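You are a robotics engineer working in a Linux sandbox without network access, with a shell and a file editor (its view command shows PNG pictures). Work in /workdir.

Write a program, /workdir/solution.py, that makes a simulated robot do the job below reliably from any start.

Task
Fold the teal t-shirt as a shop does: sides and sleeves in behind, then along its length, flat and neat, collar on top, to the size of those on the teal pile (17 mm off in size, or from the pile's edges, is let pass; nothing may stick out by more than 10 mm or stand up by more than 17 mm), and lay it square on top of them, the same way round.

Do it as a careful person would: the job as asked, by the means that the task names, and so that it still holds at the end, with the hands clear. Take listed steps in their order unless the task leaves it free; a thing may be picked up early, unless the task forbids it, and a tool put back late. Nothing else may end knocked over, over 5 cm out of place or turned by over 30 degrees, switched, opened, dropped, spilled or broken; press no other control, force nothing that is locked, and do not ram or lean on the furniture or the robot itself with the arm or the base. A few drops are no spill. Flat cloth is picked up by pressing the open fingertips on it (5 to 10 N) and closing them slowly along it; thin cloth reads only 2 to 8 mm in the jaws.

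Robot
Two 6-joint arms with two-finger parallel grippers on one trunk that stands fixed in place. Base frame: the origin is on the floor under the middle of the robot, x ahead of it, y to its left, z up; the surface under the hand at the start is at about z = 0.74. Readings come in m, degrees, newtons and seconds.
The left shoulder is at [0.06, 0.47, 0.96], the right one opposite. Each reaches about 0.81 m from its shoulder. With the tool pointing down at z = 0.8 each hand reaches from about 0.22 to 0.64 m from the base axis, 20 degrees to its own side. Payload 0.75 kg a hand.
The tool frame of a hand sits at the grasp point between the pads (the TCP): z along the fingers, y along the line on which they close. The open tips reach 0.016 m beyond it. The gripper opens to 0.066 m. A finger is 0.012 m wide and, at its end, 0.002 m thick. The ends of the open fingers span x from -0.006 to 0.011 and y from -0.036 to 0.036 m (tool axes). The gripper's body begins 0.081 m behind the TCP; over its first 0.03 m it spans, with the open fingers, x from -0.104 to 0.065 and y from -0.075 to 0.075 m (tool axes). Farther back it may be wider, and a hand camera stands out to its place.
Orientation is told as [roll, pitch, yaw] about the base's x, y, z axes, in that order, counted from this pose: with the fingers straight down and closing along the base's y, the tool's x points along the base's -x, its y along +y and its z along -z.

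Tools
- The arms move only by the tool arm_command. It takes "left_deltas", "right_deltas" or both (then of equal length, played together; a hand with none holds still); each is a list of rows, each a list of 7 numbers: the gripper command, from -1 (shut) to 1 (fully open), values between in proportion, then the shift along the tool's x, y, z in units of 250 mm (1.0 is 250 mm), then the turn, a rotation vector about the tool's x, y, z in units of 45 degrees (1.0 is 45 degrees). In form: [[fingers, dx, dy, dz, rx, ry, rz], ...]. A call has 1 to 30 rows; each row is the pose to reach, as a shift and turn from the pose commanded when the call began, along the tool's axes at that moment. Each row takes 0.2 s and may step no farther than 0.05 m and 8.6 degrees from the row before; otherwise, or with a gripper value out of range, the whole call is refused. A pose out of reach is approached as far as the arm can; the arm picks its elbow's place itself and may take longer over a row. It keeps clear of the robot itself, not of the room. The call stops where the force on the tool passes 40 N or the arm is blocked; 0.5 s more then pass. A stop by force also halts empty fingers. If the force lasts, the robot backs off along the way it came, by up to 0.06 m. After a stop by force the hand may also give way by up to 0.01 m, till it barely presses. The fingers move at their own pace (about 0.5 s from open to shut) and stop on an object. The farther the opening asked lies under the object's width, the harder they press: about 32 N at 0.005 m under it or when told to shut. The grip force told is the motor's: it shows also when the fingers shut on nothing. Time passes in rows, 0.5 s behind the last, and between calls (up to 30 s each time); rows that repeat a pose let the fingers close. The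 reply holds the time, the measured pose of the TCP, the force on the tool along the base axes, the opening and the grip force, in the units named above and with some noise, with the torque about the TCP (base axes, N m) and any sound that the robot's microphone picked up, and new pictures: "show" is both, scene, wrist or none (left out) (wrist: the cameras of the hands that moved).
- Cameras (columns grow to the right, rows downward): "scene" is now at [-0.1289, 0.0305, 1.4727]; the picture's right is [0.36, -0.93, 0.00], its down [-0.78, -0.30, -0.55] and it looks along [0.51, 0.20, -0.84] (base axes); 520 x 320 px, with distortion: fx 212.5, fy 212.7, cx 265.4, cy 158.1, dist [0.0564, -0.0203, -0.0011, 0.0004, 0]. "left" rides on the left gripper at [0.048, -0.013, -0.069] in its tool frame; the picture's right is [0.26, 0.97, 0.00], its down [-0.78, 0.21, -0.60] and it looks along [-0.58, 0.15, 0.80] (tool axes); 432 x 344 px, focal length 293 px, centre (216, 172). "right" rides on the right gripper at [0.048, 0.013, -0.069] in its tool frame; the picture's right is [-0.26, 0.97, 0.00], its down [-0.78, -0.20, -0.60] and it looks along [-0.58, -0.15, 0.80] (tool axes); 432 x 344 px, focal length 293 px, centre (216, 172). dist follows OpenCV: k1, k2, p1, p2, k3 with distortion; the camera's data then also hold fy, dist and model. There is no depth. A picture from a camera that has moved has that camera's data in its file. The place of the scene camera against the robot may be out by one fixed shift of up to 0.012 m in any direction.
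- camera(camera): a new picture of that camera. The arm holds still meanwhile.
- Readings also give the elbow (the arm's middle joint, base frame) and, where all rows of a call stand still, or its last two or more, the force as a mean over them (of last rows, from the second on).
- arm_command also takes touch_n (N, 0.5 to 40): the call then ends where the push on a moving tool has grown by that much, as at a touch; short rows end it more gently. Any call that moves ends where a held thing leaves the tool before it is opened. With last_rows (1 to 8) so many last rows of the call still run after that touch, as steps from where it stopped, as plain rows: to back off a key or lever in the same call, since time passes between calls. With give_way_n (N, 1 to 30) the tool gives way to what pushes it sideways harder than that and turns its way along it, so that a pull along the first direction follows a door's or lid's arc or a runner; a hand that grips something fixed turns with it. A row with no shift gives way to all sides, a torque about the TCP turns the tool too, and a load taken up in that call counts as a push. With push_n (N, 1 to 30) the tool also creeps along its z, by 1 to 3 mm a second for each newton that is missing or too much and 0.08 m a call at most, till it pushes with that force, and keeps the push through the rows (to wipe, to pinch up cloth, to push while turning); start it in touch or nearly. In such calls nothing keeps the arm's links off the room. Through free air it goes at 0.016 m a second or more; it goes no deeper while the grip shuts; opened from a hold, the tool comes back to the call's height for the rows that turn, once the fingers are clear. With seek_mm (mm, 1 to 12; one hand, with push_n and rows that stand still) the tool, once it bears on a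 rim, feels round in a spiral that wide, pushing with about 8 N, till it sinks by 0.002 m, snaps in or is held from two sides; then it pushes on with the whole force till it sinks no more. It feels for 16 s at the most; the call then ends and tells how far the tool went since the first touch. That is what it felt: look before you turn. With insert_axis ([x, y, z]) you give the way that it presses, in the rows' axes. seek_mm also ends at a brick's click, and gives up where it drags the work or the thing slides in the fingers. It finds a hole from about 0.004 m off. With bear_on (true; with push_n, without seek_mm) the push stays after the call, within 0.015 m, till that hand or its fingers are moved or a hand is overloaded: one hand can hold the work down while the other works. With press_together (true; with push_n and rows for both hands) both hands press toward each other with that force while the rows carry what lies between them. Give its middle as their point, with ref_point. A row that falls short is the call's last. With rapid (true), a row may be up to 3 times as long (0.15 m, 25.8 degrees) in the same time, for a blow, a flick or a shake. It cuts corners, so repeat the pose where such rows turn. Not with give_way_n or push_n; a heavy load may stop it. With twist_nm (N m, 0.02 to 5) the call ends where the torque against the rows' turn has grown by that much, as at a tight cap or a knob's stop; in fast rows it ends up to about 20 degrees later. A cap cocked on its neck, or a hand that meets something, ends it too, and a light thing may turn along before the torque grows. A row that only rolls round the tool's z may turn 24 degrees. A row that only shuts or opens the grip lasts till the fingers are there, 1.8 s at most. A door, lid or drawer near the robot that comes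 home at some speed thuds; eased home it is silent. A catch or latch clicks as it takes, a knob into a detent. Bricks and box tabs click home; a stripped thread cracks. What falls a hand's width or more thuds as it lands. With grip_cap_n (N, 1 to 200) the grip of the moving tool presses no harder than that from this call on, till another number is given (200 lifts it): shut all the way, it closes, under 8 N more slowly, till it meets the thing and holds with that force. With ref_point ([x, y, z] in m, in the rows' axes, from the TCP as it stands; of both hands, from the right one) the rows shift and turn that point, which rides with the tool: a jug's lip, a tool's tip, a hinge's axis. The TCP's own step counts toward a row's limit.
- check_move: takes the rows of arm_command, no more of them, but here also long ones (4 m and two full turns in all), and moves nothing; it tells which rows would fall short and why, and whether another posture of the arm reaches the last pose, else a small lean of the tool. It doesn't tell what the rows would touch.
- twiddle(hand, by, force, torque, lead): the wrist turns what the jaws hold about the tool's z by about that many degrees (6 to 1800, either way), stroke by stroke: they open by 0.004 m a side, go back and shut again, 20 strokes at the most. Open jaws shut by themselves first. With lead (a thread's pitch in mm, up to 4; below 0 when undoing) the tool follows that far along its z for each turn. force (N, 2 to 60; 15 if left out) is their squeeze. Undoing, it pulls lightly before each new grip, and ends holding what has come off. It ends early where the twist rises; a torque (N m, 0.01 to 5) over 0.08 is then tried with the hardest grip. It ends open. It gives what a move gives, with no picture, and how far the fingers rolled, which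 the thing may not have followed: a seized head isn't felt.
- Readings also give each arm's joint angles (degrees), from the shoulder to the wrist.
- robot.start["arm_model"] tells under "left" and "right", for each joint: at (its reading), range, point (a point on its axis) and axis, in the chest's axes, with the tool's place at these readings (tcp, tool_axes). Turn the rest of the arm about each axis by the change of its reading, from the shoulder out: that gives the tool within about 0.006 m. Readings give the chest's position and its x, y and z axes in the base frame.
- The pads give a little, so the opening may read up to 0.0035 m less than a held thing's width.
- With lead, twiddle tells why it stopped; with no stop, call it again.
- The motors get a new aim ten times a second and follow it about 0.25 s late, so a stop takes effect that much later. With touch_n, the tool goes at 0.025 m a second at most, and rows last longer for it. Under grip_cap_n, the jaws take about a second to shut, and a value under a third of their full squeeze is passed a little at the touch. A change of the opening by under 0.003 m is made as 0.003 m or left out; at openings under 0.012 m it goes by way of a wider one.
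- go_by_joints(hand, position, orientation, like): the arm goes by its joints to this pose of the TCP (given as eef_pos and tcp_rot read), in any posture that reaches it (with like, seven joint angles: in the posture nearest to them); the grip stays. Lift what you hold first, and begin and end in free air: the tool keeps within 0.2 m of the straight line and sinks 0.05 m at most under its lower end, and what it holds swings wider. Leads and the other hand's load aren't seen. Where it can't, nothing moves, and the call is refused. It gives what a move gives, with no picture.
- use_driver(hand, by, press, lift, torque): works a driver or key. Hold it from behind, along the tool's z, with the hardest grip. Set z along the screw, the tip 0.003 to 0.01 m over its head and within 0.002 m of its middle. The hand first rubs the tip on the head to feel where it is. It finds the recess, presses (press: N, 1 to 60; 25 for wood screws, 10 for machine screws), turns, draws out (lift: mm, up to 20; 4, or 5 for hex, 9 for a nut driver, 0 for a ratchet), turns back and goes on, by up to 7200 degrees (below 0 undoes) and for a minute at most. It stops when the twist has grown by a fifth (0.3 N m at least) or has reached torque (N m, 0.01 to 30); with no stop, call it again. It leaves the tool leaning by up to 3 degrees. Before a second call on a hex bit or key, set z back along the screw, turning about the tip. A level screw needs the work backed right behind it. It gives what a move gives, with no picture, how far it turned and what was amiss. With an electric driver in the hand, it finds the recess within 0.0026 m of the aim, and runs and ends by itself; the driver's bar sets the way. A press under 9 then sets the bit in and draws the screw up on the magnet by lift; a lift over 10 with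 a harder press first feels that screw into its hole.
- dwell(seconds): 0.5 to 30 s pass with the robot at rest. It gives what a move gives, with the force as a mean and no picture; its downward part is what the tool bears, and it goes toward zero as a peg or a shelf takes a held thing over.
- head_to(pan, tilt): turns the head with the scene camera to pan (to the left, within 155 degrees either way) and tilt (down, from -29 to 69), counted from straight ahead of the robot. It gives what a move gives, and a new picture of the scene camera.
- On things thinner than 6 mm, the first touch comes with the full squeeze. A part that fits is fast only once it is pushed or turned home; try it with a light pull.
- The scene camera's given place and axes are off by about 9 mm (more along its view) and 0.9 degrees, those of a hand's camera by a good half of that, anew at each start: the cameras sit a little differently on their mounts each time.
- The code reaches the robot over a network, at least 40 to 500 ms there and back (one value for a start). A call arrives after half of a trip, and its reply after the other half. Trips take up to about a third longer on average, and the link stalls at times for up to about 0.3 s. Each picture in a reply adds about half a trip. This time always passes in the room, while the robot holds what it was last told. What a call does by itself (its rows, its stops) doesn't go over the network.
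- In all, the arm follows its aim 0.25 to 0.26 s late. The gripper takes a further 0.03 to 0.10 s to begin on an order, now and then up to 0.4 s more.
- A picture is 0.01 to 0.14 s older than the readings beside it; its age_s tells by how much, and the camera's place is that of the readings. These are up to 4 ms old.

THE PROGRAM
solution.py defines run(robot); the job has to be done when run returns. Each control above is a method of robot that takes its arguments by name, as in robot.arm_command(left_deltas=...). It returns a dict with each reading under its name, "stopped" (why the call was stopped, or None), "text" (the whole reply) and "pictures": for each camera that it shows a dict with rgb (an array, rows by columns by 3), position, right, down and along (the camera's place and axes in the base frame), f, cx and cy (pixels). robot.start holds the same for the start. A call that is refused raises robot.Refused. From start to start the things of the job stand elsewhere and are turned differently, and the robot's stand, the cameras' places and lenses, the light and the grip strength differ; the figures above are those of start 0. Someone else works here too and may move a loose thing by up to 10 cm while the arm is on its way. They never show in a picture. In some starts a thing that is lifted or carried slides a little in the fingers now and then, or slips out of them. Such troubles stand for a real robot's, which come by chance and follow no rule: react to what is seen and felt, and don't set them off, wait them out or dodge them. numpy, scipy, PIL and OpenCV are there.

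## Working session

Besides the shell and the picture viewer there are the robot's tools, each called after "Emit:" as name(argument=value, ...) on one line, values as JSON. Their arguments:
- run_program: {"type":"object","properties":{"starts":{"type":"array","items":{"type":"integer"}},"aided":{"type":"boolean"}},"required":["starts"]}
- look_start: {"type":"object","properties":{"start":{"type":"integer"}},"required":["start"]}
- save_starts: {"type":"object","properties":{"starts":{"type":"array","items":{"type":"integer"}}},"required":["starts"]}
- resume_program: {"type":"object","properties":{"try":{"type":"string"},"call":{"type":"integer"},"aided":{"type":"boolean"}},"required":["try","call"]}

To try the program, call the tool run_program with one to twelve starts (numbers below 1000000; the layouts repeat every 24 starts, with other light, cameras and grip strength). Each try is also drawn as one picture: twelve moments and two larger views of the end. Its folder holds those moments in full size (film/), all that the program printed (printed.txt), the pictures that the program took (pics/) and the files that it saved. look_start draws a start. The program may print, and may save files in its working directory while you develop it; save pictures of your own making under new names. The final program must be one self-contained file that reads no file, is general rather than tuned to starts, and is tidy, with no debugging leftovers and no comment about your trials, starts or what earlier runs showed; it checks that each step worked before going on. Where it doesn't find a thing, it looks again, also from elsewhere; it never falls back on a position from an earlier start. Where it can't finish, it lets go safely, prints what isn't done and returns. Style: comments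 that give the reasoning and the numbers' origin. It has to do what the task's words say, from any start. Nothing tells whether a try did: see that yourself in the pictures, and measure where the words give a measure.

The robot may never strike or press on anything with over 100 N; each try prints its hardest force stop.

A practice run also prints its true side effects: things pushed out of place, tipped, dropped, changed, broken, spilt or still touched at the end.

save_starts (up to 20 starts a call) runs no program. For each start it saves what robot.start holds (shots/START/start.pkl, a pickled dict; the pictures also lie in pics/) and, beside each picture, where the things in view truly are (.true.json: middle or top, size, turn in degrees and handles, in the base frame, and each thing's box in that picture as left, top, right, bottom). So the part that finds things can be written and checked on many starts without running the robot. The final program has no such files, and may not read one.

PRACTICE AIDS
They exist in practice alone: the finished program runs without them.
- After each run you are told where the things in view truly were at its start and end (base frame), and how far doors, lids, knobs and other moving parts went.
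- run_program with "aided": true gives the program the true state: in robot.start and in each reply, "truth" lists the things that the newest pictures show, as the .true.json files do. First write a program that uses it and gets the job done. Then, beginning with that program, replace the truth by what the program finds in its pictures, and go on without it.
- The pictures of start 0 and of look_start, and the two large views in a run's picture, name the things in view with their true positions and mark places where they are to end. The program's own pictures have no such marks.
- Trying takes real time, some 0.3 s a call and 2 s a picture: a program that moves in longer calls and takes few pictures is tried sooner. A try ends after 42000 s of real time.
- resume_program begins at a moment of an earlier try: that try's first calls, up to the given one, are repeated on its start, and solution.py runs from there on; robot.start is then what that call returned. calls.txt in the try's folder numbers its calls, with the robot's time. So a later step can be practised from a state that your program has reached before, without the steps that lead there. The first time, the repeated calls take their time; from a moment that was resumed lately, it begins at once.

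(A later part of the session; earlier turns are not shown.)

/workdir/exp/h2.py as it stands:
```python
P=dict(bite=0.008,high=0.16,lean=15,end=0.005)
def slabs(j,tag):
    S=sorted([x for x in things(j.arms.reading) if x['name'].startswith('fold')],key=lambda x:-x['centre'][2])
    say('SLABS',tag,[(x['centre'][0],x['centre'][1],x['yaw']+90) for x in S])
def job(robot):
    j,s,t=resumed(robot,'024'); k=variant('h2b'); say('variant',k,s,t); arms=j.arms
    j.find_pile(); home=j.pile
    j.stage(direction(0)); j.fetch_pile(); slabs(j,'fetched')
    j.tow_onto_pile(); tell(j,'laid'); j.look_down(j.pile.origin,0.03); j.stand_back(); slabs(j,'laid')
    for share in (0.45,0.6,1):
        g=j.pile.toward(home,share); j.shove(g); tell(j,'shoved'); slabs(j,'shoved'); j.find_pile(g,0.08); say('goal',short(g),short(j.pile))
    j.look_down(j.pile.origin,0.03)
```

```bash
cd /workdir && cat src/a_base.py src/b_vision.py
```

```text
"""Folds the teal t-shirt as a shop does and lays it square on the teal pile.

The heap is shaken out by its sleeves and laid crosswise on its face, collar to the left. Both sides are
folded onto its back, then the hem half over them. Lifted by its crease, the folded shirt turns over
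onto the pile, collar on top. That takes both hands, and the left one does not reach the pile where it
stands, so the pile is slid to the middle of the table for it and pushed back afterward.
Each step is checked. Where one has failed for good, or the shirt does not end neat and square on the
pile, it is shaken out and folded anew.

Lengths are in metres and angles in degrees, in the base frame; heights count from the table.
"""
import math
import re
from collections import namedtuple

import cv2
import numpy as np
from scipy.optimize import least_squares
from scipy.spatial.transform import Rotation
from scipy.stats import siegelslopes

HANDS = ('left', 'right')
SIDE = {'left': 1, 'right': -1}
SHOULDER = {hand: np.array([0.06, 0.47 * SIDE[hand], 0.96]) for hand in HANDS}
TABLE = 0.74
TIP = 0.016          # the fingertips reach this far beyond the TCP
WRIST = 0.2 + TIP    # from the wrist to the fingertips
OPEN = 0.066
AHEAD = np.array([1.0, 0.0])
UP = np.array([0.0, 0.0, 1.0])

# Where a hand is to be: its fingertips, its tool axes and its opening (None keeps it).
Pose = namedtuple('Pose', 'tip axes gap', defaults=[None])


class Trouble(Exception):
    """A step did not work."""


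# ---------------------------------------------------------------- geometry

def unit(v):
    return v / np.linalg.norm(v)


def heading(v):
    return math.degrees(math.atan2(v[1], v[0]))


def direction(degrees):
    return np.array([math.cos(math.radians(degrees)), math.sin(math.radians(degrees))])


def left_of(v):
    return np.array([-v[1], v[0]])


def wrap(degrees):
    return (degrees + 180) % 360 - 180


def over(xy, height):
    """The point at this height over the table."""
    return np.array([xy[0], xy[1], TABLE + height])


def tool_axes(roll_pitch_yaw):
    return Rotation.from_euler('xyz', roll_pitch_yaw, degrees=True).as_matrix() @ np.diag([-1.0, 1.0, -1.0])


def leaned(axes, toward, degrees):
    """The same tool with its wrist leaning toward a level direction."""
    return Rotation.from_rotvec(np.append(left_of(toward), 0) * math.radians(degrees)).as_matrix() @ axes


def pitched(yaw, degrees=0.0):
    """Fingers pointing down and this far ahead; the two fingertips stay level."""
    return leaned(tool_axes([0, 0, yaw]), -direction(yaw), degrees)


def bearing(hand, point):
    return heading(np.asarray(point)[:2] - SHOULDER[hand][:2])


def posture(hand, tip, axes):
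    """The span from shoulder to wrist (m), the shoulder's dip, the wrist's bend and the last joint's twist.

    From the arm model: the upper arm is 0.306 m long and cranked by 11.3 degrees, and the forearm is 0.3 m long.
    """
    wrist = tip - WRIST * axes[:, 2] - SHOULDER[hand]
    span = np.linalg.norm(wrist)
    dip = math.acos(wrist[2] / span) - math.acos(min(1.0, (0.3058 ** 2 + span ** 2 - 0.3 ** 2) / (2 * 0.3058 * span)))
    forearm = unit(wrist - 0.3058 * np.append(math.sin(dip) * unit(wrist[:2]), math.cos(dip)))
    hinge = np.cross(forearm, axes[:, 2])
    return (span, math.degrees(dip) - 11.3, math.degrees(math.acos(np.clip(forearm @ axes[:, 2], -1, 1))),
            math.degrees(math.atan2(hinge @ axes[:, 0], hinge @ axes[:, 1])))


def twist(hand, pose):
    return posture(hand, pose.tip, pose.axes)[3]


def slack(hand, tip, axes):
    """How far a pose is inside the arm's reach (m; a degree at a joint counts as a millimetre).

    The shoulder dips by 70 degrees and the wrist bends by 126; 3 degrees of each are kept in hand.
    """
    span, dip, bend, _ = posture(hand, tip, axes)
    return min(0.6 - span, 0.001 * (67 - dip), 0.001 * (123 - bend))


def reaching(hand, tip, axes, least=0.0, gap=None):
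    """The pose with the least lean toward the hand's shoulder that is within reach."""
    tip = np.asarray(tip, float)
    back = -direction(bearing(hand, tip))
    # Of the poses that reach, max takes the first.
    return max((Pose(tip, leaned(axes, back, lean), gap) for lean in np.arange(least, 80, 2.0)),
               key=lambda pose: min(slack(hand, tip, pose.axes), 0.004))


def raised(station, rise):
    """The poses of a station, {hand: Pose}, this much higher."""
    return {hand: reaching(hand, pose.tip + rise * UP, pose.axes, gap=pose.gap) for hand, pose in station.items()}


def pressing(hand, tip, yaw, pitch, toward, roll):
    """Tool axes, rolled toward a direction, that reach by pitching more, which keeps the fingertips level."""
    sign = 1 if abs(wrap(bearing(hand, tip) - yaw)) <= 90 else -1
    # Pressing aims some 15 mm beyond the table; of the pitches that reach there, max takes the first.
    axes = max((leaned(pitched(yaw, tried), toward, roll) for tried in np.arange(pitch, 47 * sign, 2.0 * sign)),
               key=lambda axes: min(slack(hand, tip + 0.015 * axes[:, 2], axes), 0.001))
    # The elbow meets the chest when the arm swings across by 73 degrees; 3 degrees of lean take one of them back.
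    swing = -SIDE[hand] * bearing(hand, tip - WRIST * axes[:, 2])
    return leaned(axes, AHEAD, 3 * max(swing - 72, 0))


# ---------------------------------------------------------------- motion

class Arms:
    """Moves the hands along lines between poses and keeps the newest readings."""

    def __init__(self, robot):
        self.robot = robot
        self.reading = robot.start
        self.aim = {hand: self.pose(hand)._replace(gap=OPEN) for hand in HANDS}

    def pose(self, hand):
        axes = tool_axes(self.reading[hand + '_tcp_rot'])
        return Pose(np.array(self.reading[hand + '_eef_pos']) + TIP * axes[:, 2], axes)

    def tip(self, hand):
        return self.pose(hand).tip

    def gap(self, hand):
        return self.reading[hand + '_finger_gap']

    def holds(self, hand):
        """Shut on nothing the jaws read 0; a mere edge of cloth reads 0.5 mm, a big wad still under 20 mm."""
        return 0.0002 < self.gap(hand) < 0.02

    def move(self, *stations, step=0.048, turn=8.4, **options):
        """Goes through the stations, each {hand: Pose}, by at most step (m) and turn (degrees) a row."""
        hands = list(stations[0])
        rows = {hand: [self.aim[hand]] for hand in hands}
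        for station in stations:
            legs = {hand: self._leg(hand, rows[hand][-1], station[hand]) for hand in hands}
            count = max(1, *(math.ceil(max(length / step, angle / turn)) for length, angle, _ in legs.values()))
            for hand in hands:
                rows[hand] += [legs[hand][2](i / count) for i in range(1, count + 1)]
        show = options.pop('show', 'none')
        total = len(rows[hands[0]]) - 1
        # A call takes 30 rows; the fast turns of free moves are kept under half a turn a call.
        most = 30 if 'push_n' in options else 21
        for first in range(0, total, most):
            last = min(first + most, total)
            deltas = {hand + '_deltas': [self._row(rows[hand][first], pose) for pose in rows[hand][first + 1:last + 1]]
                      for hand in hands}
            self.reading = self.robot.arm_command(**deltas, **options, show=show if last == total else 'none')
            shortfall = {hand: float(metres) for hand, metres in
                         re.findall(r'(left|right) hand out of reach.*?short by ([\d.]+) m', self.reading['text'])}
            # Falling short by no more than the arms sag anyway does no harm, but at the robot's body a call ends.
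            cut_short = (self.reading['stopped'] or "robot's body" in self.reading['text']
                         or max(shortfall.values(), default=0) > 0.02)
            for hand in hands:
                self.aim[hand] = rows[hand][last]
                if cut_short or shortfall.get(hand, 0) > 0.008 or 'push_n' in options:
                    # Such a call ends elsewhere than its rows say, and the next one counts from there.
                    self.aim[hand] = self.pose(hand)._replace(gap=self.aim[hand].gap)
            if cut_short:
                return False
        return True

    def free(self, hand, pose):
        """Gets a hand that was stopped back to a pose in free air: up and open first, then by its joints."""
        stuck = self.pose(hand)
        self.move({hand: Pose(stuck.tip - 0.03 * stuck.axes[:, 2] + 0.08 * UP, stuck.axes, OPEN)})
        angles = Rotation.from_matrix(pose.axes @ np.diag([-1.0, 1.0, -1.0])).as_euler('xyz', degrees=True)
        self.reading = self.robot.go_by_joints(hand=hand, position=(pose.tip - TIP * pose.axes[:, 2]).tolist(),
                                               orientation=angles.tolist(), like=[0, 0, 0, 90, 0, 60, 0])
        self.aim[hand] = pose
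        if self.reading['stopped']:
            raise Trouble('a hand is stuck')

    @staticmethod
    def _leg(hand, start, end):
        """Length, turn and course of the straight way of the TCP between two poses."""
        begin = start.tip - TIP * start.axes[:, 2]
        shift = end.tip - TIP * end.axes[:, 2] - begin
        spin = Rotation.from_matrix(start.axes.T @ end.axes).as_rotvec()
        turn = twist(hand, start) - twist(hand, end) + bearing(hand, end.tip) - bearing(hand, start.tip)
        if np.sign(turn) * math.degrees((start.axes @ spin)[2]) < -120:
            spin *= 1 - 2 * math.pi / np.linalg.norm(spin)      # the short way round would pass the joint's end
        opening = 0.0 if end.gap is None else end.gap - start.gap

        def at(share):
            axes = start.axes @ Rotation.from_rotvec(spin * share).as_matrix()
            return Pose(begin + shift * share + TIP * axes[:, 2], axes, start.gap + opening * share)
        return np.linalg.norm(shift), math.degrees(np.linalg.norm(spin)), at

    @staticmethod
    def _row(origin, pose):
        shift = origin.axes.T @ (pose.tip - origin.tip - TIP * (pose.axes - origin.axes)[:, 2])
        spin = Rotation.from_matrix(origin.axes.T @ pose.axes).as_rotvec(degrees=True)
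        return [float(v) for v in (np.clip(2 * pose.gap / OPEN - 1, -1, 1), *(shift / 0.25), *(spin / 45))]


# ---------------------------------------------------------------- pictures

class View:
    """A picture with its camera, corrected by a turn and a shift in the camera's own axes."""

    def __init__(self, picture, correction=np.zeros(6)):
        self.picture = picture
        self.rgb = np.asarray(picture['rgb'], np.float32)
        axes = np.column_stack([picture['right'], picture['down'], picture['along']])
        self.eye = np.array(picture['position']) + axes @ correction[3:]
        self.axes = axes @ Rotation.from_rotvec(correction[:3]).as_matrix()

    def pixels(self, points):
        p = self.picture
        local = (points - self.eye) @ self.axes
        depth = np.maximum(local[..., 2], 1e-3)
        x, y = np.clip(local[..., 0] / depth, -2, 2), np.clip(local[..., 1] / depth, -2, 2)
        k1, k2, p1, p2, k3 = p.get('dist', (0, 0, 0, 0, 0))
        r2 = x * x + y * y
        radial = np.maximum(1 + r2 * (k1 + r2 * (k2 + r2 * k3)), 0.8)
        u = x * radial + 2 * p1 * x * y + p2 * (r2 + 2 * x * x)
        v = y * radial + 2 * p2 * x * y + p1 * (r2 + 2 * y * y)
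        return np.stack([u * p['f'] + p['cx'], v * p.get('fy', p['f']) + p['cy']], -1)

    def colours(self, grid, height):
        """The picture laid out on a grid of (x, y) places at this height; black where it ends."""
        points = np.concatenate([grid, np.full(grid.shape[:2] + (1,), TABLE + height)], -1)
        at = self.pixels(points).astype(np.float32)
        return cv2.remap(self.rgb, at[..., 0], at[..., 1], cv2.INTER_LINEAR)

    def patches(self, grid, height, without=None):
        """The outlines of the teal patches on a grid, as (x, y) points, largest first.

        What the solid with the corners `without` covers in the picture is left out.
        """
        cell = grid[1, 0, 0] - grid[0, 0, 0]
        teal = tealness(self.colours(grid, height))
        if without is not None:
            rays = without - self.eye
            cover = self.eye[:2] + rays[:, :2] * ((TABLE + height - self.eye[2]) / rays[:, 2:])
            cv2.fillConvexPoly(teal, cv2.convexHull(cells_of(cover, grid)), -1.0)
        sure = cv2.morphologyEx((teal > 0.07).astype(np.uint8), cv2.MORPH_OPEN, np.ones((3, 3)))
        # The edge lies half way from wood to cloth; the grey robot does too, so only next to sure cloth.
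        mask = (cv2.dilate(sure, np.ones((5, 5))) > 0) & (teal > -0.03)
        contours, _ = cv2.findContours(mask.astype(np.uint8), cv2.RETR_EXTERNAL, cv2.CHAIN_APPROX_NONE)
        contours = sorted(contours, key=cv2.contourArea, reverse=True)
        return [grid[c[:, 0, 1], c[:, 0, 0]] for c in contours if cv2.contourArea(c) * cell ** 2 > 1e-4]


def grid_round(centre, reach, cell):
    """Places (x, y) in rows and columns, out to reach on each side of centre."""
    xs, ys = (np.arange(c - r, c + r, cell) for c, r in zip(centre, np.broadcast_to(reach, 2)))
    return np.stack(np.meshgrid(xs, ys, indexing='ij'), -1)


def cells_of(places, grid):
    """The column and the row of each place on a grid, as OpenCV takes them."""
    cells = np.round((places - grid[0, 0]) / (grid[1, 0, 0] - grid[0, 0, 0]))
    return np.ascontiguousarray(cells[:, ::-1], np.int32)


def tealness(rgb):
    """About +0.2 on the cloth, -0.25 on wood and 0 on the robot, in light and in shadow."""
    return (np.minimum(rgb[..., 1], rgb[..., 2]) - rgb[..., 0]) / (rgb.sum(-1) + 10)


def area(outline):
    return cv2.contourArea(cv2.convexHull(outline.astype(np.float32)))


def depths(outline, points):
    """How deep each point lies inside the convex hull of an outline; below 0 outside it."""
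    hull = cv2.convexHull(outline.astype(np.float32))
    return np.array([cv2.pointPolygonTest(hull, tuple(point), True) for point in points])


def farthest(points, way, band=0.002):
    """The middle of the points that lie farthest along a direction."""
    if not len(points):
        raise Trouble('a part of the shirt is not in view')
    along = points @ way
    return points[along >= along.max() - band].mean(0)


def edge(outline, outward, middle, reach):
    """A point on the outline's straight edge and its normal, from the stretch within reach of middle."""
    along = left_of(outward)
    places = (outline - middle) @ along
    rim = [farthest(outline[near], outward, 0.001) for near in
           (np.abs(places - place) < 0.003 for place in np.arange(-reach, reach, 0.005)) if near.any()]
    if len(rim) < 8:
        raise Trouble('an edge of the shirt is not in view')
    x, y = ((np.array(rim) - middle) @ np.column_stack([along, outward])).T
    slope, offset = siegelslopes(y, x)          # by medians first, so a hand before the edge does no harm
    close = np.abs(y - offset - slope * x) <= max(0.005, np.median(np.abs(y - offset - slope * x)))
    slope, offset = np.polyfit(x[close], y[close], 1)
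    return middle + offset * outward, unit(outward - slope * along)


def printed_area(view, outline, height):
    """How much of what lies well within an outline is not teal (m2)."""
    grid = grid_round((outline.min(0) + outline.max(0)) / 2, np.ptp(outline, axis=0) / 2 + 0.01, 0.002)
    inside = cv2.fillPoly(np.zeros(grid.shape[:2], np.uint8), [cells_of(outline, grid)], 1)
    well_inside = cv2.erode(inside, np.ones((15, 15))) > 0
    return np.sum(well_inside & (tealness(view.colours(grid, height)) < 0.04)) * 0.002 ** 2


def white_hills(view, outline, height):
    """The places (4 mm2 each) of each print of white hills, 55 cm2 in size, that lies within an outline."""
    grid = grid_round((outline.min(0) + outline.max(0)) / 2, np.ptp(outline, axis=0) / 2 + 0.05, 0.002)
    inside = cv2.fillConvexPoly(np.zeros(grid.shape[:2], np.uint8), cv2.convexHull(cells_of(outline, grid)), 1)
    rgb = view.colours(grid, height)
    # In blue light the white is twice as bright as the cloth, the wood and the print's yellow.
    cloth, white = np.percentile(rgb[inside > 0, 2], (50, 97))
    _, labels = cv2.connectedComponents((rgb[..., 2] > (cloth + white) / 2).astype(np.uint8))
    sizes = np.bincount(labels[inside > 0])
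    found = [grid[(labels == label) & (tealness(rgb) < 0.09)] for label in np.flatnonzero(sizes > 600) if label]
    return [hills for hills in found if 800 < len(hills) < 2000]


def visible_tip(pose):
    """The last 5 mm of the fingers are too thin for the scene camera; their middle lies at tool x = 2.5 mm."""
    return pose.tip + pose.axes @ np.array([0.0025, 0.0, -0.005])


def fingertip_pixel(view, empty, pose):
    """Where the shut fingers end in a scene picture, or None; empty is that picture without the hands."""
    expected, behind = view.pixels(np.array([visible_tip(pose), pose.tip - 0.03 * pose.axes[:, 2]]))
    pointing = unit(expected - behind)
    offsets = np.stack(np.meshgrid(*[np.arange(-16, 16, 0.2)] * 2), -1)
    at = (expected + offsets).astype(np.float32)
    now, before = (cv2.remap(v.rgb, at[..., 0], at[..., 1], cv2.INTER_LINEAR) for v in (view, empty))
    if np.mean(tealness(before) < -0.05) < 0.9:
        return None
    ratio = now[..., 0] / (before[..., 0] + 1)
    # Half way from the wood's brightness to the black fingers'.
    dark = ratio < (np.percentile(ratio, 75) + np.percentile(ratio, 3)) / 2
    count, labels, stats, _ = cv2.connectedComponentsWithStats(dark.astype(np.uint8))
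    if count < 2 or np.percentile(ratio, 3) > 0.55:
        return None
    end = farthest(offsets[labels == 1 + np.argmax(stats[1:, cv2.CC_STAT_AREA])], pointing, 0.8)
    return expected + end if np.abs(end).max() < 13 else None


def scene_correction(picture, tips, pixels):
    """The camera's turn and shift that bring the fingertips to their pixels.

    The residuals are weighed by what is stated of them: the arms read to about a pixel, and the
    camera is off by about 0.9 degrees and, with its fixed shift, by about 12 mm.
    """
    spread = np.array([math.radians(0.7)] * 3 + [0.009] * 3)

    def residuals(scaled):
        return np.append(View(picture, scaled * spread).pixels(tips) - pixels, scaled)
    return least_squares(residuals, np.zeros(6), loss='soft_l1', f_scale=2.0).x * spread


def wrist_correction(pictures, pose):
    """The hand camera's shift across its view that puts the shut fingertips at their peak in its pictures."""
    # The fingers ride with the camera, so they alone are dark in every picture.
    bright = cv2.GaussianBlur(np.max([np.asarray(p['rgb'], np.float32).max(-1) for p in pictures], 0), (0, 0), 1.0)
    view = View(pictures[-1])
    peak = pose.tip + 0.0085 * pose.axes[:, 0]      # the corner of the fingers' end that faces the camera
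    expected = view.pixels(peak)
    u, v = np.round(expected).astype(int)
    window = bright[v - 60:v + 70, u - 70:u + 70].astype(np.uint8)
    dark = cv2.threshold(window, 0, 1, cv2.THRESH_BINARY_INV | cv2.THRESH_OTSU)[1]
    _, labels, stats, _ = cv2.connectedComponentsWithStats(dark)
    rows, columns = np.nonzero(labels == 1 + np.argmax(stats[1:, cv2.CC_STAT_AREA]))
    found = farthest(np.column_stack([columns + u - 70, rows + v - 60]), np.array([0, -1]), 2)
    depth = (peak - view.eye) @ view.axes[:, 2]
    return np.array([0, 0, 0, *((expected - found) * depth / view.picture['f']), 0])
```

```bash
cd /workdir && cat tools/g0.py tools/g5.py && time python3 tools/g5.py 2>&1 | tail -120
```

```text
exec(open('tools/core.py').read())
import json,os
def pic(d,name):
    p=json.load(open(f'{d}/pics/{name}.json')); p['rgb']=cv2.imread(f'{d}/pics/{name}.png')[...,::-1]; return p
def names(d,cam): return sorted((os.path.basename(f)[:-4] for f in glob.glob(f'{d}/pics/*_{cam}.png')),key=lambda n:int(n.split('_')[0]))
def dirs(run,starts=None):
    for d in sorted(glob.glob(f'/workdir/runs/{run}_start*'),key=lambda d:int(d.split('start')[-1])):
        s=int(d.split('start')[-1])
        if not starts or s in starts: yield s,d
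mm=lambda v:np.round(1000*np.asarray(v)).astype(int)
class R0:
    def __init__(s,r): s.start=r
def jobon(d,n,pile=(0.375,-0.45)):
    r={'pictures':{'scene':pic(d,f'{n:03d}_scene')}}
    for h in HANDS: r[h+'_tcp_rot']=[0,0,0]; r[h+'_eef_pos']=[0.3,0,1]
    j=Job(R0(r)); j.turn_head=lambda *a:j.view('scene'); j.pile=Frame(np.array(pile),AHEAD); j.find_pile(j.pile); return j
MOUNT={'right':(RIGHT_CAMERA,RIGHT_CAMERA_AXES),'left':(np.array([0.048,-0.013,-0.069]),np.array([[0.26,0.97,0],[-0.78,0.21,-0.6],[-0.58,0.15,0.8]]))}
def tool_of(p,h):
    c,A=MOUNT[h]; R=np.column_stack([p['right'],p['down'],p['along']])@Rotation.from_matrix(A).as_matrix()
    return Pose(np.array(p['position'])-R@c+TIP*R[:,2],R)
def corrections(d):
    ks=[int(n[:3]) for n in names(d,'left')[1:6]]; empty=View(pic(d,f'{ks[0]-1:03d}_scene')); tips=[];px=[];C={}
    for k in ks:
        for h in HANDS:
            p=tool_of(pic(d,f'{k:03d}_{h}'),h); q=fingertip_pixel(View(pic(d,f'{k:03d}_scene')),empty,p)
            if q is not None: tips.append(visible_tip(p)); px.append(q)
    C['scene']=scene_correction(empty.picture,np.array(tips),np.array(px))
    for h in HANDS:
        P=[pic(d,f'{k:03d}_{h}') for k in ks]; C[h]=wrist_correction(P,tool_of(P[-1],h))
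    return C
exec(open('tools/g0.py').read())
for s,ns in ((406,(38,66,145,332,480)),(390,(235,400,551,577,659)),(391,(210,728))):
    d=next(dirs('101',[s]))[1]
    for n in ns:
        j=jobon(d,n); o=j.shirt(); frame,length=j.body_frame(o)
        cuff = frame.of(farthest(o, unit(frame.across - 0.35 * frame.along))); fold = frame.rim(o, -1, np.arange(0.02, 0.41, 0.02))
        neck = o[np.linalg.norm(o - frame.origin, axis=1) < 0.045]
        print(s,n,j.half_folded(),'len',mm(length),'cuff',mm(cuff),mm(np.linalg.norm(cuff-(0.11,0.245))),'dip',round(1000*depths(o,neck).max(initial=0),1),'fold',mm(fold),mm(fold[-8:].mean()))
print()
for s,ns in ((390,(152,192,269,308,363,434,511,619)),(391,(161,345,384,423,477,517,606,650,690)),(406,(107,263,307,445,593,638,682,720,771))):
    d=next(dirs('101',[s]))[1]
    for n in ns:
        j=jobon(d,n); outline=j.shirt()
        right, left = farthest(outline, direction(-52)), farthest(outline, direction(28))
        frame = Frame((left + right) / 2, -left_of(unit(left - right+1e-9)))
        seams = np.array([frame.rim(outline, side, (-0.04, -0.09)) for side in (1, -1)])
        print(s,n,mm(seams-HALF_BODY).ravel(),round(area(outline),3),round(heading(frame.along)),'OPEN' if not(np.abs(seams - HALF_BODY).max() > 0.025 or area(outline) < 0.095) else '')
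print()
d=next(dirs('101',[391]))[1]
j=jobon(d,8,(0.42,-0.64)); print('home',j.pile.origin,heading(j.pile.along))
for n in names(d,'scene')[-8:]:
    V=View(pic(d,n)); print(n,[(f.origin.round(3),round(heading(f.along))) for f,_ in folded_shirts(V,TABLE_GRID,0.088,AHEAD)][:1])
406 38 False len 415 cuff [ 85 246] 25 dip 7.4 fold [ 0  4 39 48 53 54 55 60 63 62 63 64 65 66 67 68 69 68 67 68] 67
406 66 False len 449 cuff [161 270] 57 dip 5.7 fold [17 24 27 34 37 39 39 40 45 50 53 54 57 58 61 66 69 72 73 73] 66
406 145 True len 434 cuff [135 230] 29 dip 8.0 fold [75 77 80 80 81 80 82 81 82 84 85 85 86 85 85 84 82 81 79 78] 82
406 332 True len 441 cuff [126 242] 16 dip 9.6 fold [47 48 50 50 51 51 51 49 54 54 56 57 59 61 61 64 64 64 65 67] 63
406 480 True len 431 cuff [119 260] 18 dip 11.3 fold [66 69 67 65 65 61 58 56 50 50 54 59 61 67 71 73 74 74 74 58] 69
390 235 False len 446 cuff [122 260] 19 dip 6.5 fold [50 85 85 80 72 60 47 49 54 56 56 55 53 52 52 49 49 52 52 52] 51
390 400 True len 437 cuff [ 97 255] 16 dip 9.7 fold [76 86 86 82 78 73 69 63 55 61 64 66 68 68 70 71 73 73 73 75] 71
390 551 False len 428 cuff [ 97 236] 16 dip 3.4 fold [50 74 95 92 88 81 72 60 61 62 62 63 64 63 65 64 63 65 62 61] 63
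390 577 False len 442 cuff [176 241] 66 dip 4.7 fold [60 68 70 70 73 71 71 71 73 74 74 74 74 77 75 75 75 76 72 68] 74
390 659 True len 438 cuff [117 247] 7 dip 5.2 fold [66 72 72 72 72 72 70 68 64 64 66 68 68 68 70 70 72 72 70 72] 70
391 210 True len 434 cuff [142 261] 36 dip 7.1 fold [42 52 53 51 52 51 49 50 48 51 53 54 54 57 55 56 57 57 58 58] 57
391 728 True len 442 cuff [131 229] 26 dip 8.0 fold [83 85 85 83 81 80 78 76 76 76 76 76 76 76 76 75 73 73 71 73] 74

390 152 [ -2  44 -41 -37] 0.069 22 
390 192 [ 32  66 -50 -55] 0.104 19 
390 269 [  5   9 -11 -13] 0.122 3 OPEN
390 308 [22 32 21 65] 0.084 -9 
390 363 [-25 -28  21  30] 0.071 -28 
390 434 [ 1  3 -5 -9] 0.126 -8 OPEN
390 511 [20 48 19 33] 0.082 0 
390 619 [ 9 25 10 31] 0.082 -20 
391 161 [-21  12 -57  66] 0.1 -22 
391 345 [ -6  14  34 -39] 0.088 -32 
391 384 [  9 135 -75 -72] 0.078 6 
391 423 [14 21 25 40] 0.094 -23 
391 477 [ 7 20 19 48] 0.087 -19 
391 517 [ -2  17  -7 -75] 0.073 -35 
391 606 [-8 11  7 39] 0.071 -11 
391 650 [18 39 28 15] 0.067 -14 
391 690 [ 13  66 -52 -58] 0.079 15 
406 107 [-12   8  -2 -47] 0.075 -33 
406 263 [  8  24  22 -49] 0.075 -33 
406 307 [29 14 64 19] 0.086 -27 
406 445 [ -8  52 -48 -53] 0.106 -4 
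406 593 [  5  11  -9 -15] 0.115 -5 OPEN
406 638 [ 12  22 -13 -22] 0.129 13 OPEN
406 682 [-47 -60 -21  32] 0.082 -28 
406 720 [-12   5  17  16] 0.074 -34 
406 771 [-53 -37  18  83] 0.088 -33 

home [ 0.4277 -0.6246] -21.362802999647883
803_scene [(array([ 0.388, -0.297]), 20)]
805_scene [(array([ 0.411, -0.442]), 5)]
806_scene [(array([ 0.411, -0.441]), 6)]
808_scene [(array([ 0.412, -0.515]), 6)]
809_scene [(array([ 0.417, -0.514]), 6)]
811_scene [(array([ 0.393, -0.624]), -22)]
813_scene [(array([ 0.394, -0.623]), -22)]
814_scene [(array([ 0.394, -0.624]), -22)]
real	0m3.318s
user	0m2.729s
sys	0m0.923s
```

```bash
cd /workdir && cat tools/h2.py; cat tools/dry8.py; cat tools/dry9.py; ls runs | tail -30
```

```text
exec(open('tools/g0.py').read())
d=next(dirs('101',[390]))[1]; C=corrections(d); print(C)
for n in (217,235,400,659):
    j=jobon(d,n); j.correction=C
    def pinch(corners,**k):
        for h,c in corners.items():
            j.arms.reading['pictures'][h]=pic(d,f'{n+1:03d}_{h}')
            a=j.corner_close_up(h,c); P=np.concatenate(j.view(h).patches(grid_round(c.place,0.07,0.001),c.height))
            b=farthest(P[np.linalg.norm(P-c.place,axis=1)<0.062],c.outward)
            print(n,h,mm(c.place),None if a is None else mm(a-c.place),'wide',mm(b-c.place),mm(np.linalg.norm(b-c.place)))
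    j.pinch=pinch; j.pinch_far_side()
for run in ('101','099'):
  out=[]
  for s,d in dirs(run):
    C=corrections(d)
    sc=[int(n[:3]) for n in names(d,'scene') if not os.path.exists(f'{d}/pics/{n[:3]}_left.png') and not os.path.exists(f'{d}/pics/{n[:3]}_right.png')]
    got=[]
    for n in sc[:14]:
        v=[]
        for c in (np.zeros(6),C['scene']):
            V=View(pic(d,f'{n:03d}_scene'),c); P=[p for p in V.patches(grid_round((0.46,0.13),(0.26,0.32),0.002),0.005) if area(p)>0.02 and p.mean(0)[1]>-0.05]
            if P and 0.25<np.ptp(P[0][:,0])<0.38 and 0.41<np.ptp(P[0][:,1])<0.47:
                try: fr,l=Job.body_frame(None,P[0]); v.append(int(mm(fr.rim(P[0],-1,np.arange(0.02,0.41,0.02))[:11].mean())))
                except Trouble: pass
        if len(v)==2: got=v
    out.append((s,*got))
  print(out)
import sys; sys.path.insert(0,'tools')
src=open('tools/dry.py').read()
exec(src[:src.index('def go(')].replace("len(sys.argv)>2","False").replace("exec(re.match(r'P=.*'","(lambda *a:0)(re.match(r''").replace("open(f'exp/{sys.argv[1]}.py').read()","''"))
(nf,nh),(w,wh)=NEAR_FOLD,STRIP
HALF=[(0,0.05),(0.03,0.16),(0.095,0.245),(0.17,0.2),(0.15,0.1625),(0.44,0.1625),(0.44,-nh+0.01),(0.02,-nf+0.01),(0,-0.05)]
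STR=[(0,0.05),(0.02,w/2),(0.22,w/2),(0.43,wh/2),(0.43,-wh/2),(0.22,-w/2),(0.02,-w/2),(0,-0.05)]
PKG=[(0,0.05),(0.02,w/2+0.008),(0.225,w/2+0.008),(0.225,-w/2-0.008),(0.02,-w/2-0.008),(0,-0.05)]
M=Mock(); M.v=True
for home in (Frame(np.array([0.35,-0.5]),direction(20)),Frame(np.array([0.58,-0.6]),direction(-33)),Frame(np.array([0.58,-0.63]),direction(33)),Frame(np.array([0.33,-0.6]),direction(33)),Frame(np.array([0.33,-0.4]),direction(-33)),Frame(np.array([0.475,-0.495]),direction(-30))):
    j=Job(M); j.pile=j.home=home; j.stand_back(); j.corner_close_up=lambda h,c:c.place
    out=[None]; pile=[home]; j.shirt=lambda *a:out[0]; j.folded=lambda *a:pile[0]
    j.arms.move({'left': reaching('left', over((0.31, 0.03), 0.24), pitched(-66), 25,0.003),'right': reaching('right', over((0.56, -0.14), 0.18), pitched(0), 25,0.003)}); j.lay_crosswise(); j.stand_back()
    out[0]=poly(Frame(np.array([0.4,0.17]),direction(-88)),HALF); j.smooth(*j.body_frame(j.shirt()))
    out[0]=poly(Frame(np.array([0.365,0.35]),direction(-90)),HALF); j.fold_far_side()
    out[0]=poly(Frame(np.array([0.365,0.345]),direction(-90)),STR)
    carry=j.carry
    def c2(*a,**k): carry(*a,**k); out[0]=poly(Frame(np.array([0.365,0.1]),direction(-90)),PKG)
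    j.carry=c2; j.fold_length(); j.carry=carry
    def slide(w0,w1,h,*a,**k):
        if h<0.05: out[0]=poly(Frame(STAGE.at(-0.112,0),STAGE.along),PKG)
        else: pile[0]=w1 if len(a)>1 else BENCH
        return Job.slide(j,w0,w1,h,*a,**k)
    def true_up():
        s=Stroke(j.pile,-90,0.06,0); print(np.round(j.pile.origin,2),s.possible(0),end=' '); j.push_pile(s)
    j.true_up=true_up
    j.slide=slide; j.stage(); j.fetch_pile(); print(); j.look_down(BENCH.moved(0,0,-90),0.062); j.stand_back(); j.turn_onto_pile(); j.pat()
    def fp(near):
        fr=inspect.currentframe().f_back; j.pile=fr.f_locals["stroke"].end()
    j.find_pile=fp; j.return_pile()
    M.v=False
for t,w in M.worst.items(): print(f'{t:50s}',{k:round(float(v),3) for k,v in w.items()})
import sys; sys.path.insert(0,'tools')
src=open('tools/dry.py').read()
exec(src[:src.index('def go(')].replace("len(sys.argv)>2","False").replace("exec(re.match(r'P=.*'","(lambda *a:0)(re.match(r''").replace("open(f'exp/{sys.argv[1]}.py').read()","''"))
M=Mock(); M.v=True
ROPE=poly(Frame(np.array([0.28,0.31]),direction(-58)),[(0,0.01),(0.43,0.07),(0.4,-0.07),(0,-0.01)])
TRI=poly(NEARBY,[(0,0.24),(0.21,0.11),(0.13,-0.11),(0.19,-0.2),(0,-0.24)])
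TRI2=poly(NEARBY,[(0,0.24),(0.2,0.15),(0.28,-0.1),(0.25,-0.12),(0.15,-0.11),(0,-0.24)])
T=[(0,0.05),(0.03,0.16),(0.095,0.245),(0.17,0.2),(0.15,0.1625),(0.44,0.1625)]; T=T+[(a,-b) for a,b in T[::-1]]
AWAY=poly(Frame(np.array([0.7,0.04]),direction(180)),T)
OPN=poly(SPREAD.moved(-0.13),T)
for tri in TRI,TRI2:
    j=Job(M); j.pile=j.home=BENCH; j.stand_back(); j.corner_close_up=lambda h,c:c.place
    out=[ROPE]; j.shirt=lambda *a:out[0]
    def fp(near):
        fr=inspect.currentframe().f_back
        if 'stroke' in fr.f_locals: j.pile=fr.f_locals["stroke"].end()
    j.find_pile=fp; j.laid=(0,0,0)
    seq=[tri,AWAY,OPN] if tri is TRI else [tri,OPN]
    sp=j.spread
    def spread(*a): r=sp(*a); out[0]=seq.pop(0); return r
    j.spread=spread
    j.start_over(); print('ok',j.pile)
for t,w in M.worst.items(): print(f'{t:50s}',{k:round(float(v),3) for k,v in w.items()})
098_start367
098_start368
098_start369
098_start370
098_start371
099_start372
099_start373
099_start374
099_start375
099_start376
099_start377
099_start378
099_start379
099_start384
099_start385
099_start386
099_start388
100_start385
101_start389
101_start390
101_start391
101_start392
101_start393
101_start394
101_start395
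101_start396
101_start404
101_start405
101_start406
101_start407
```

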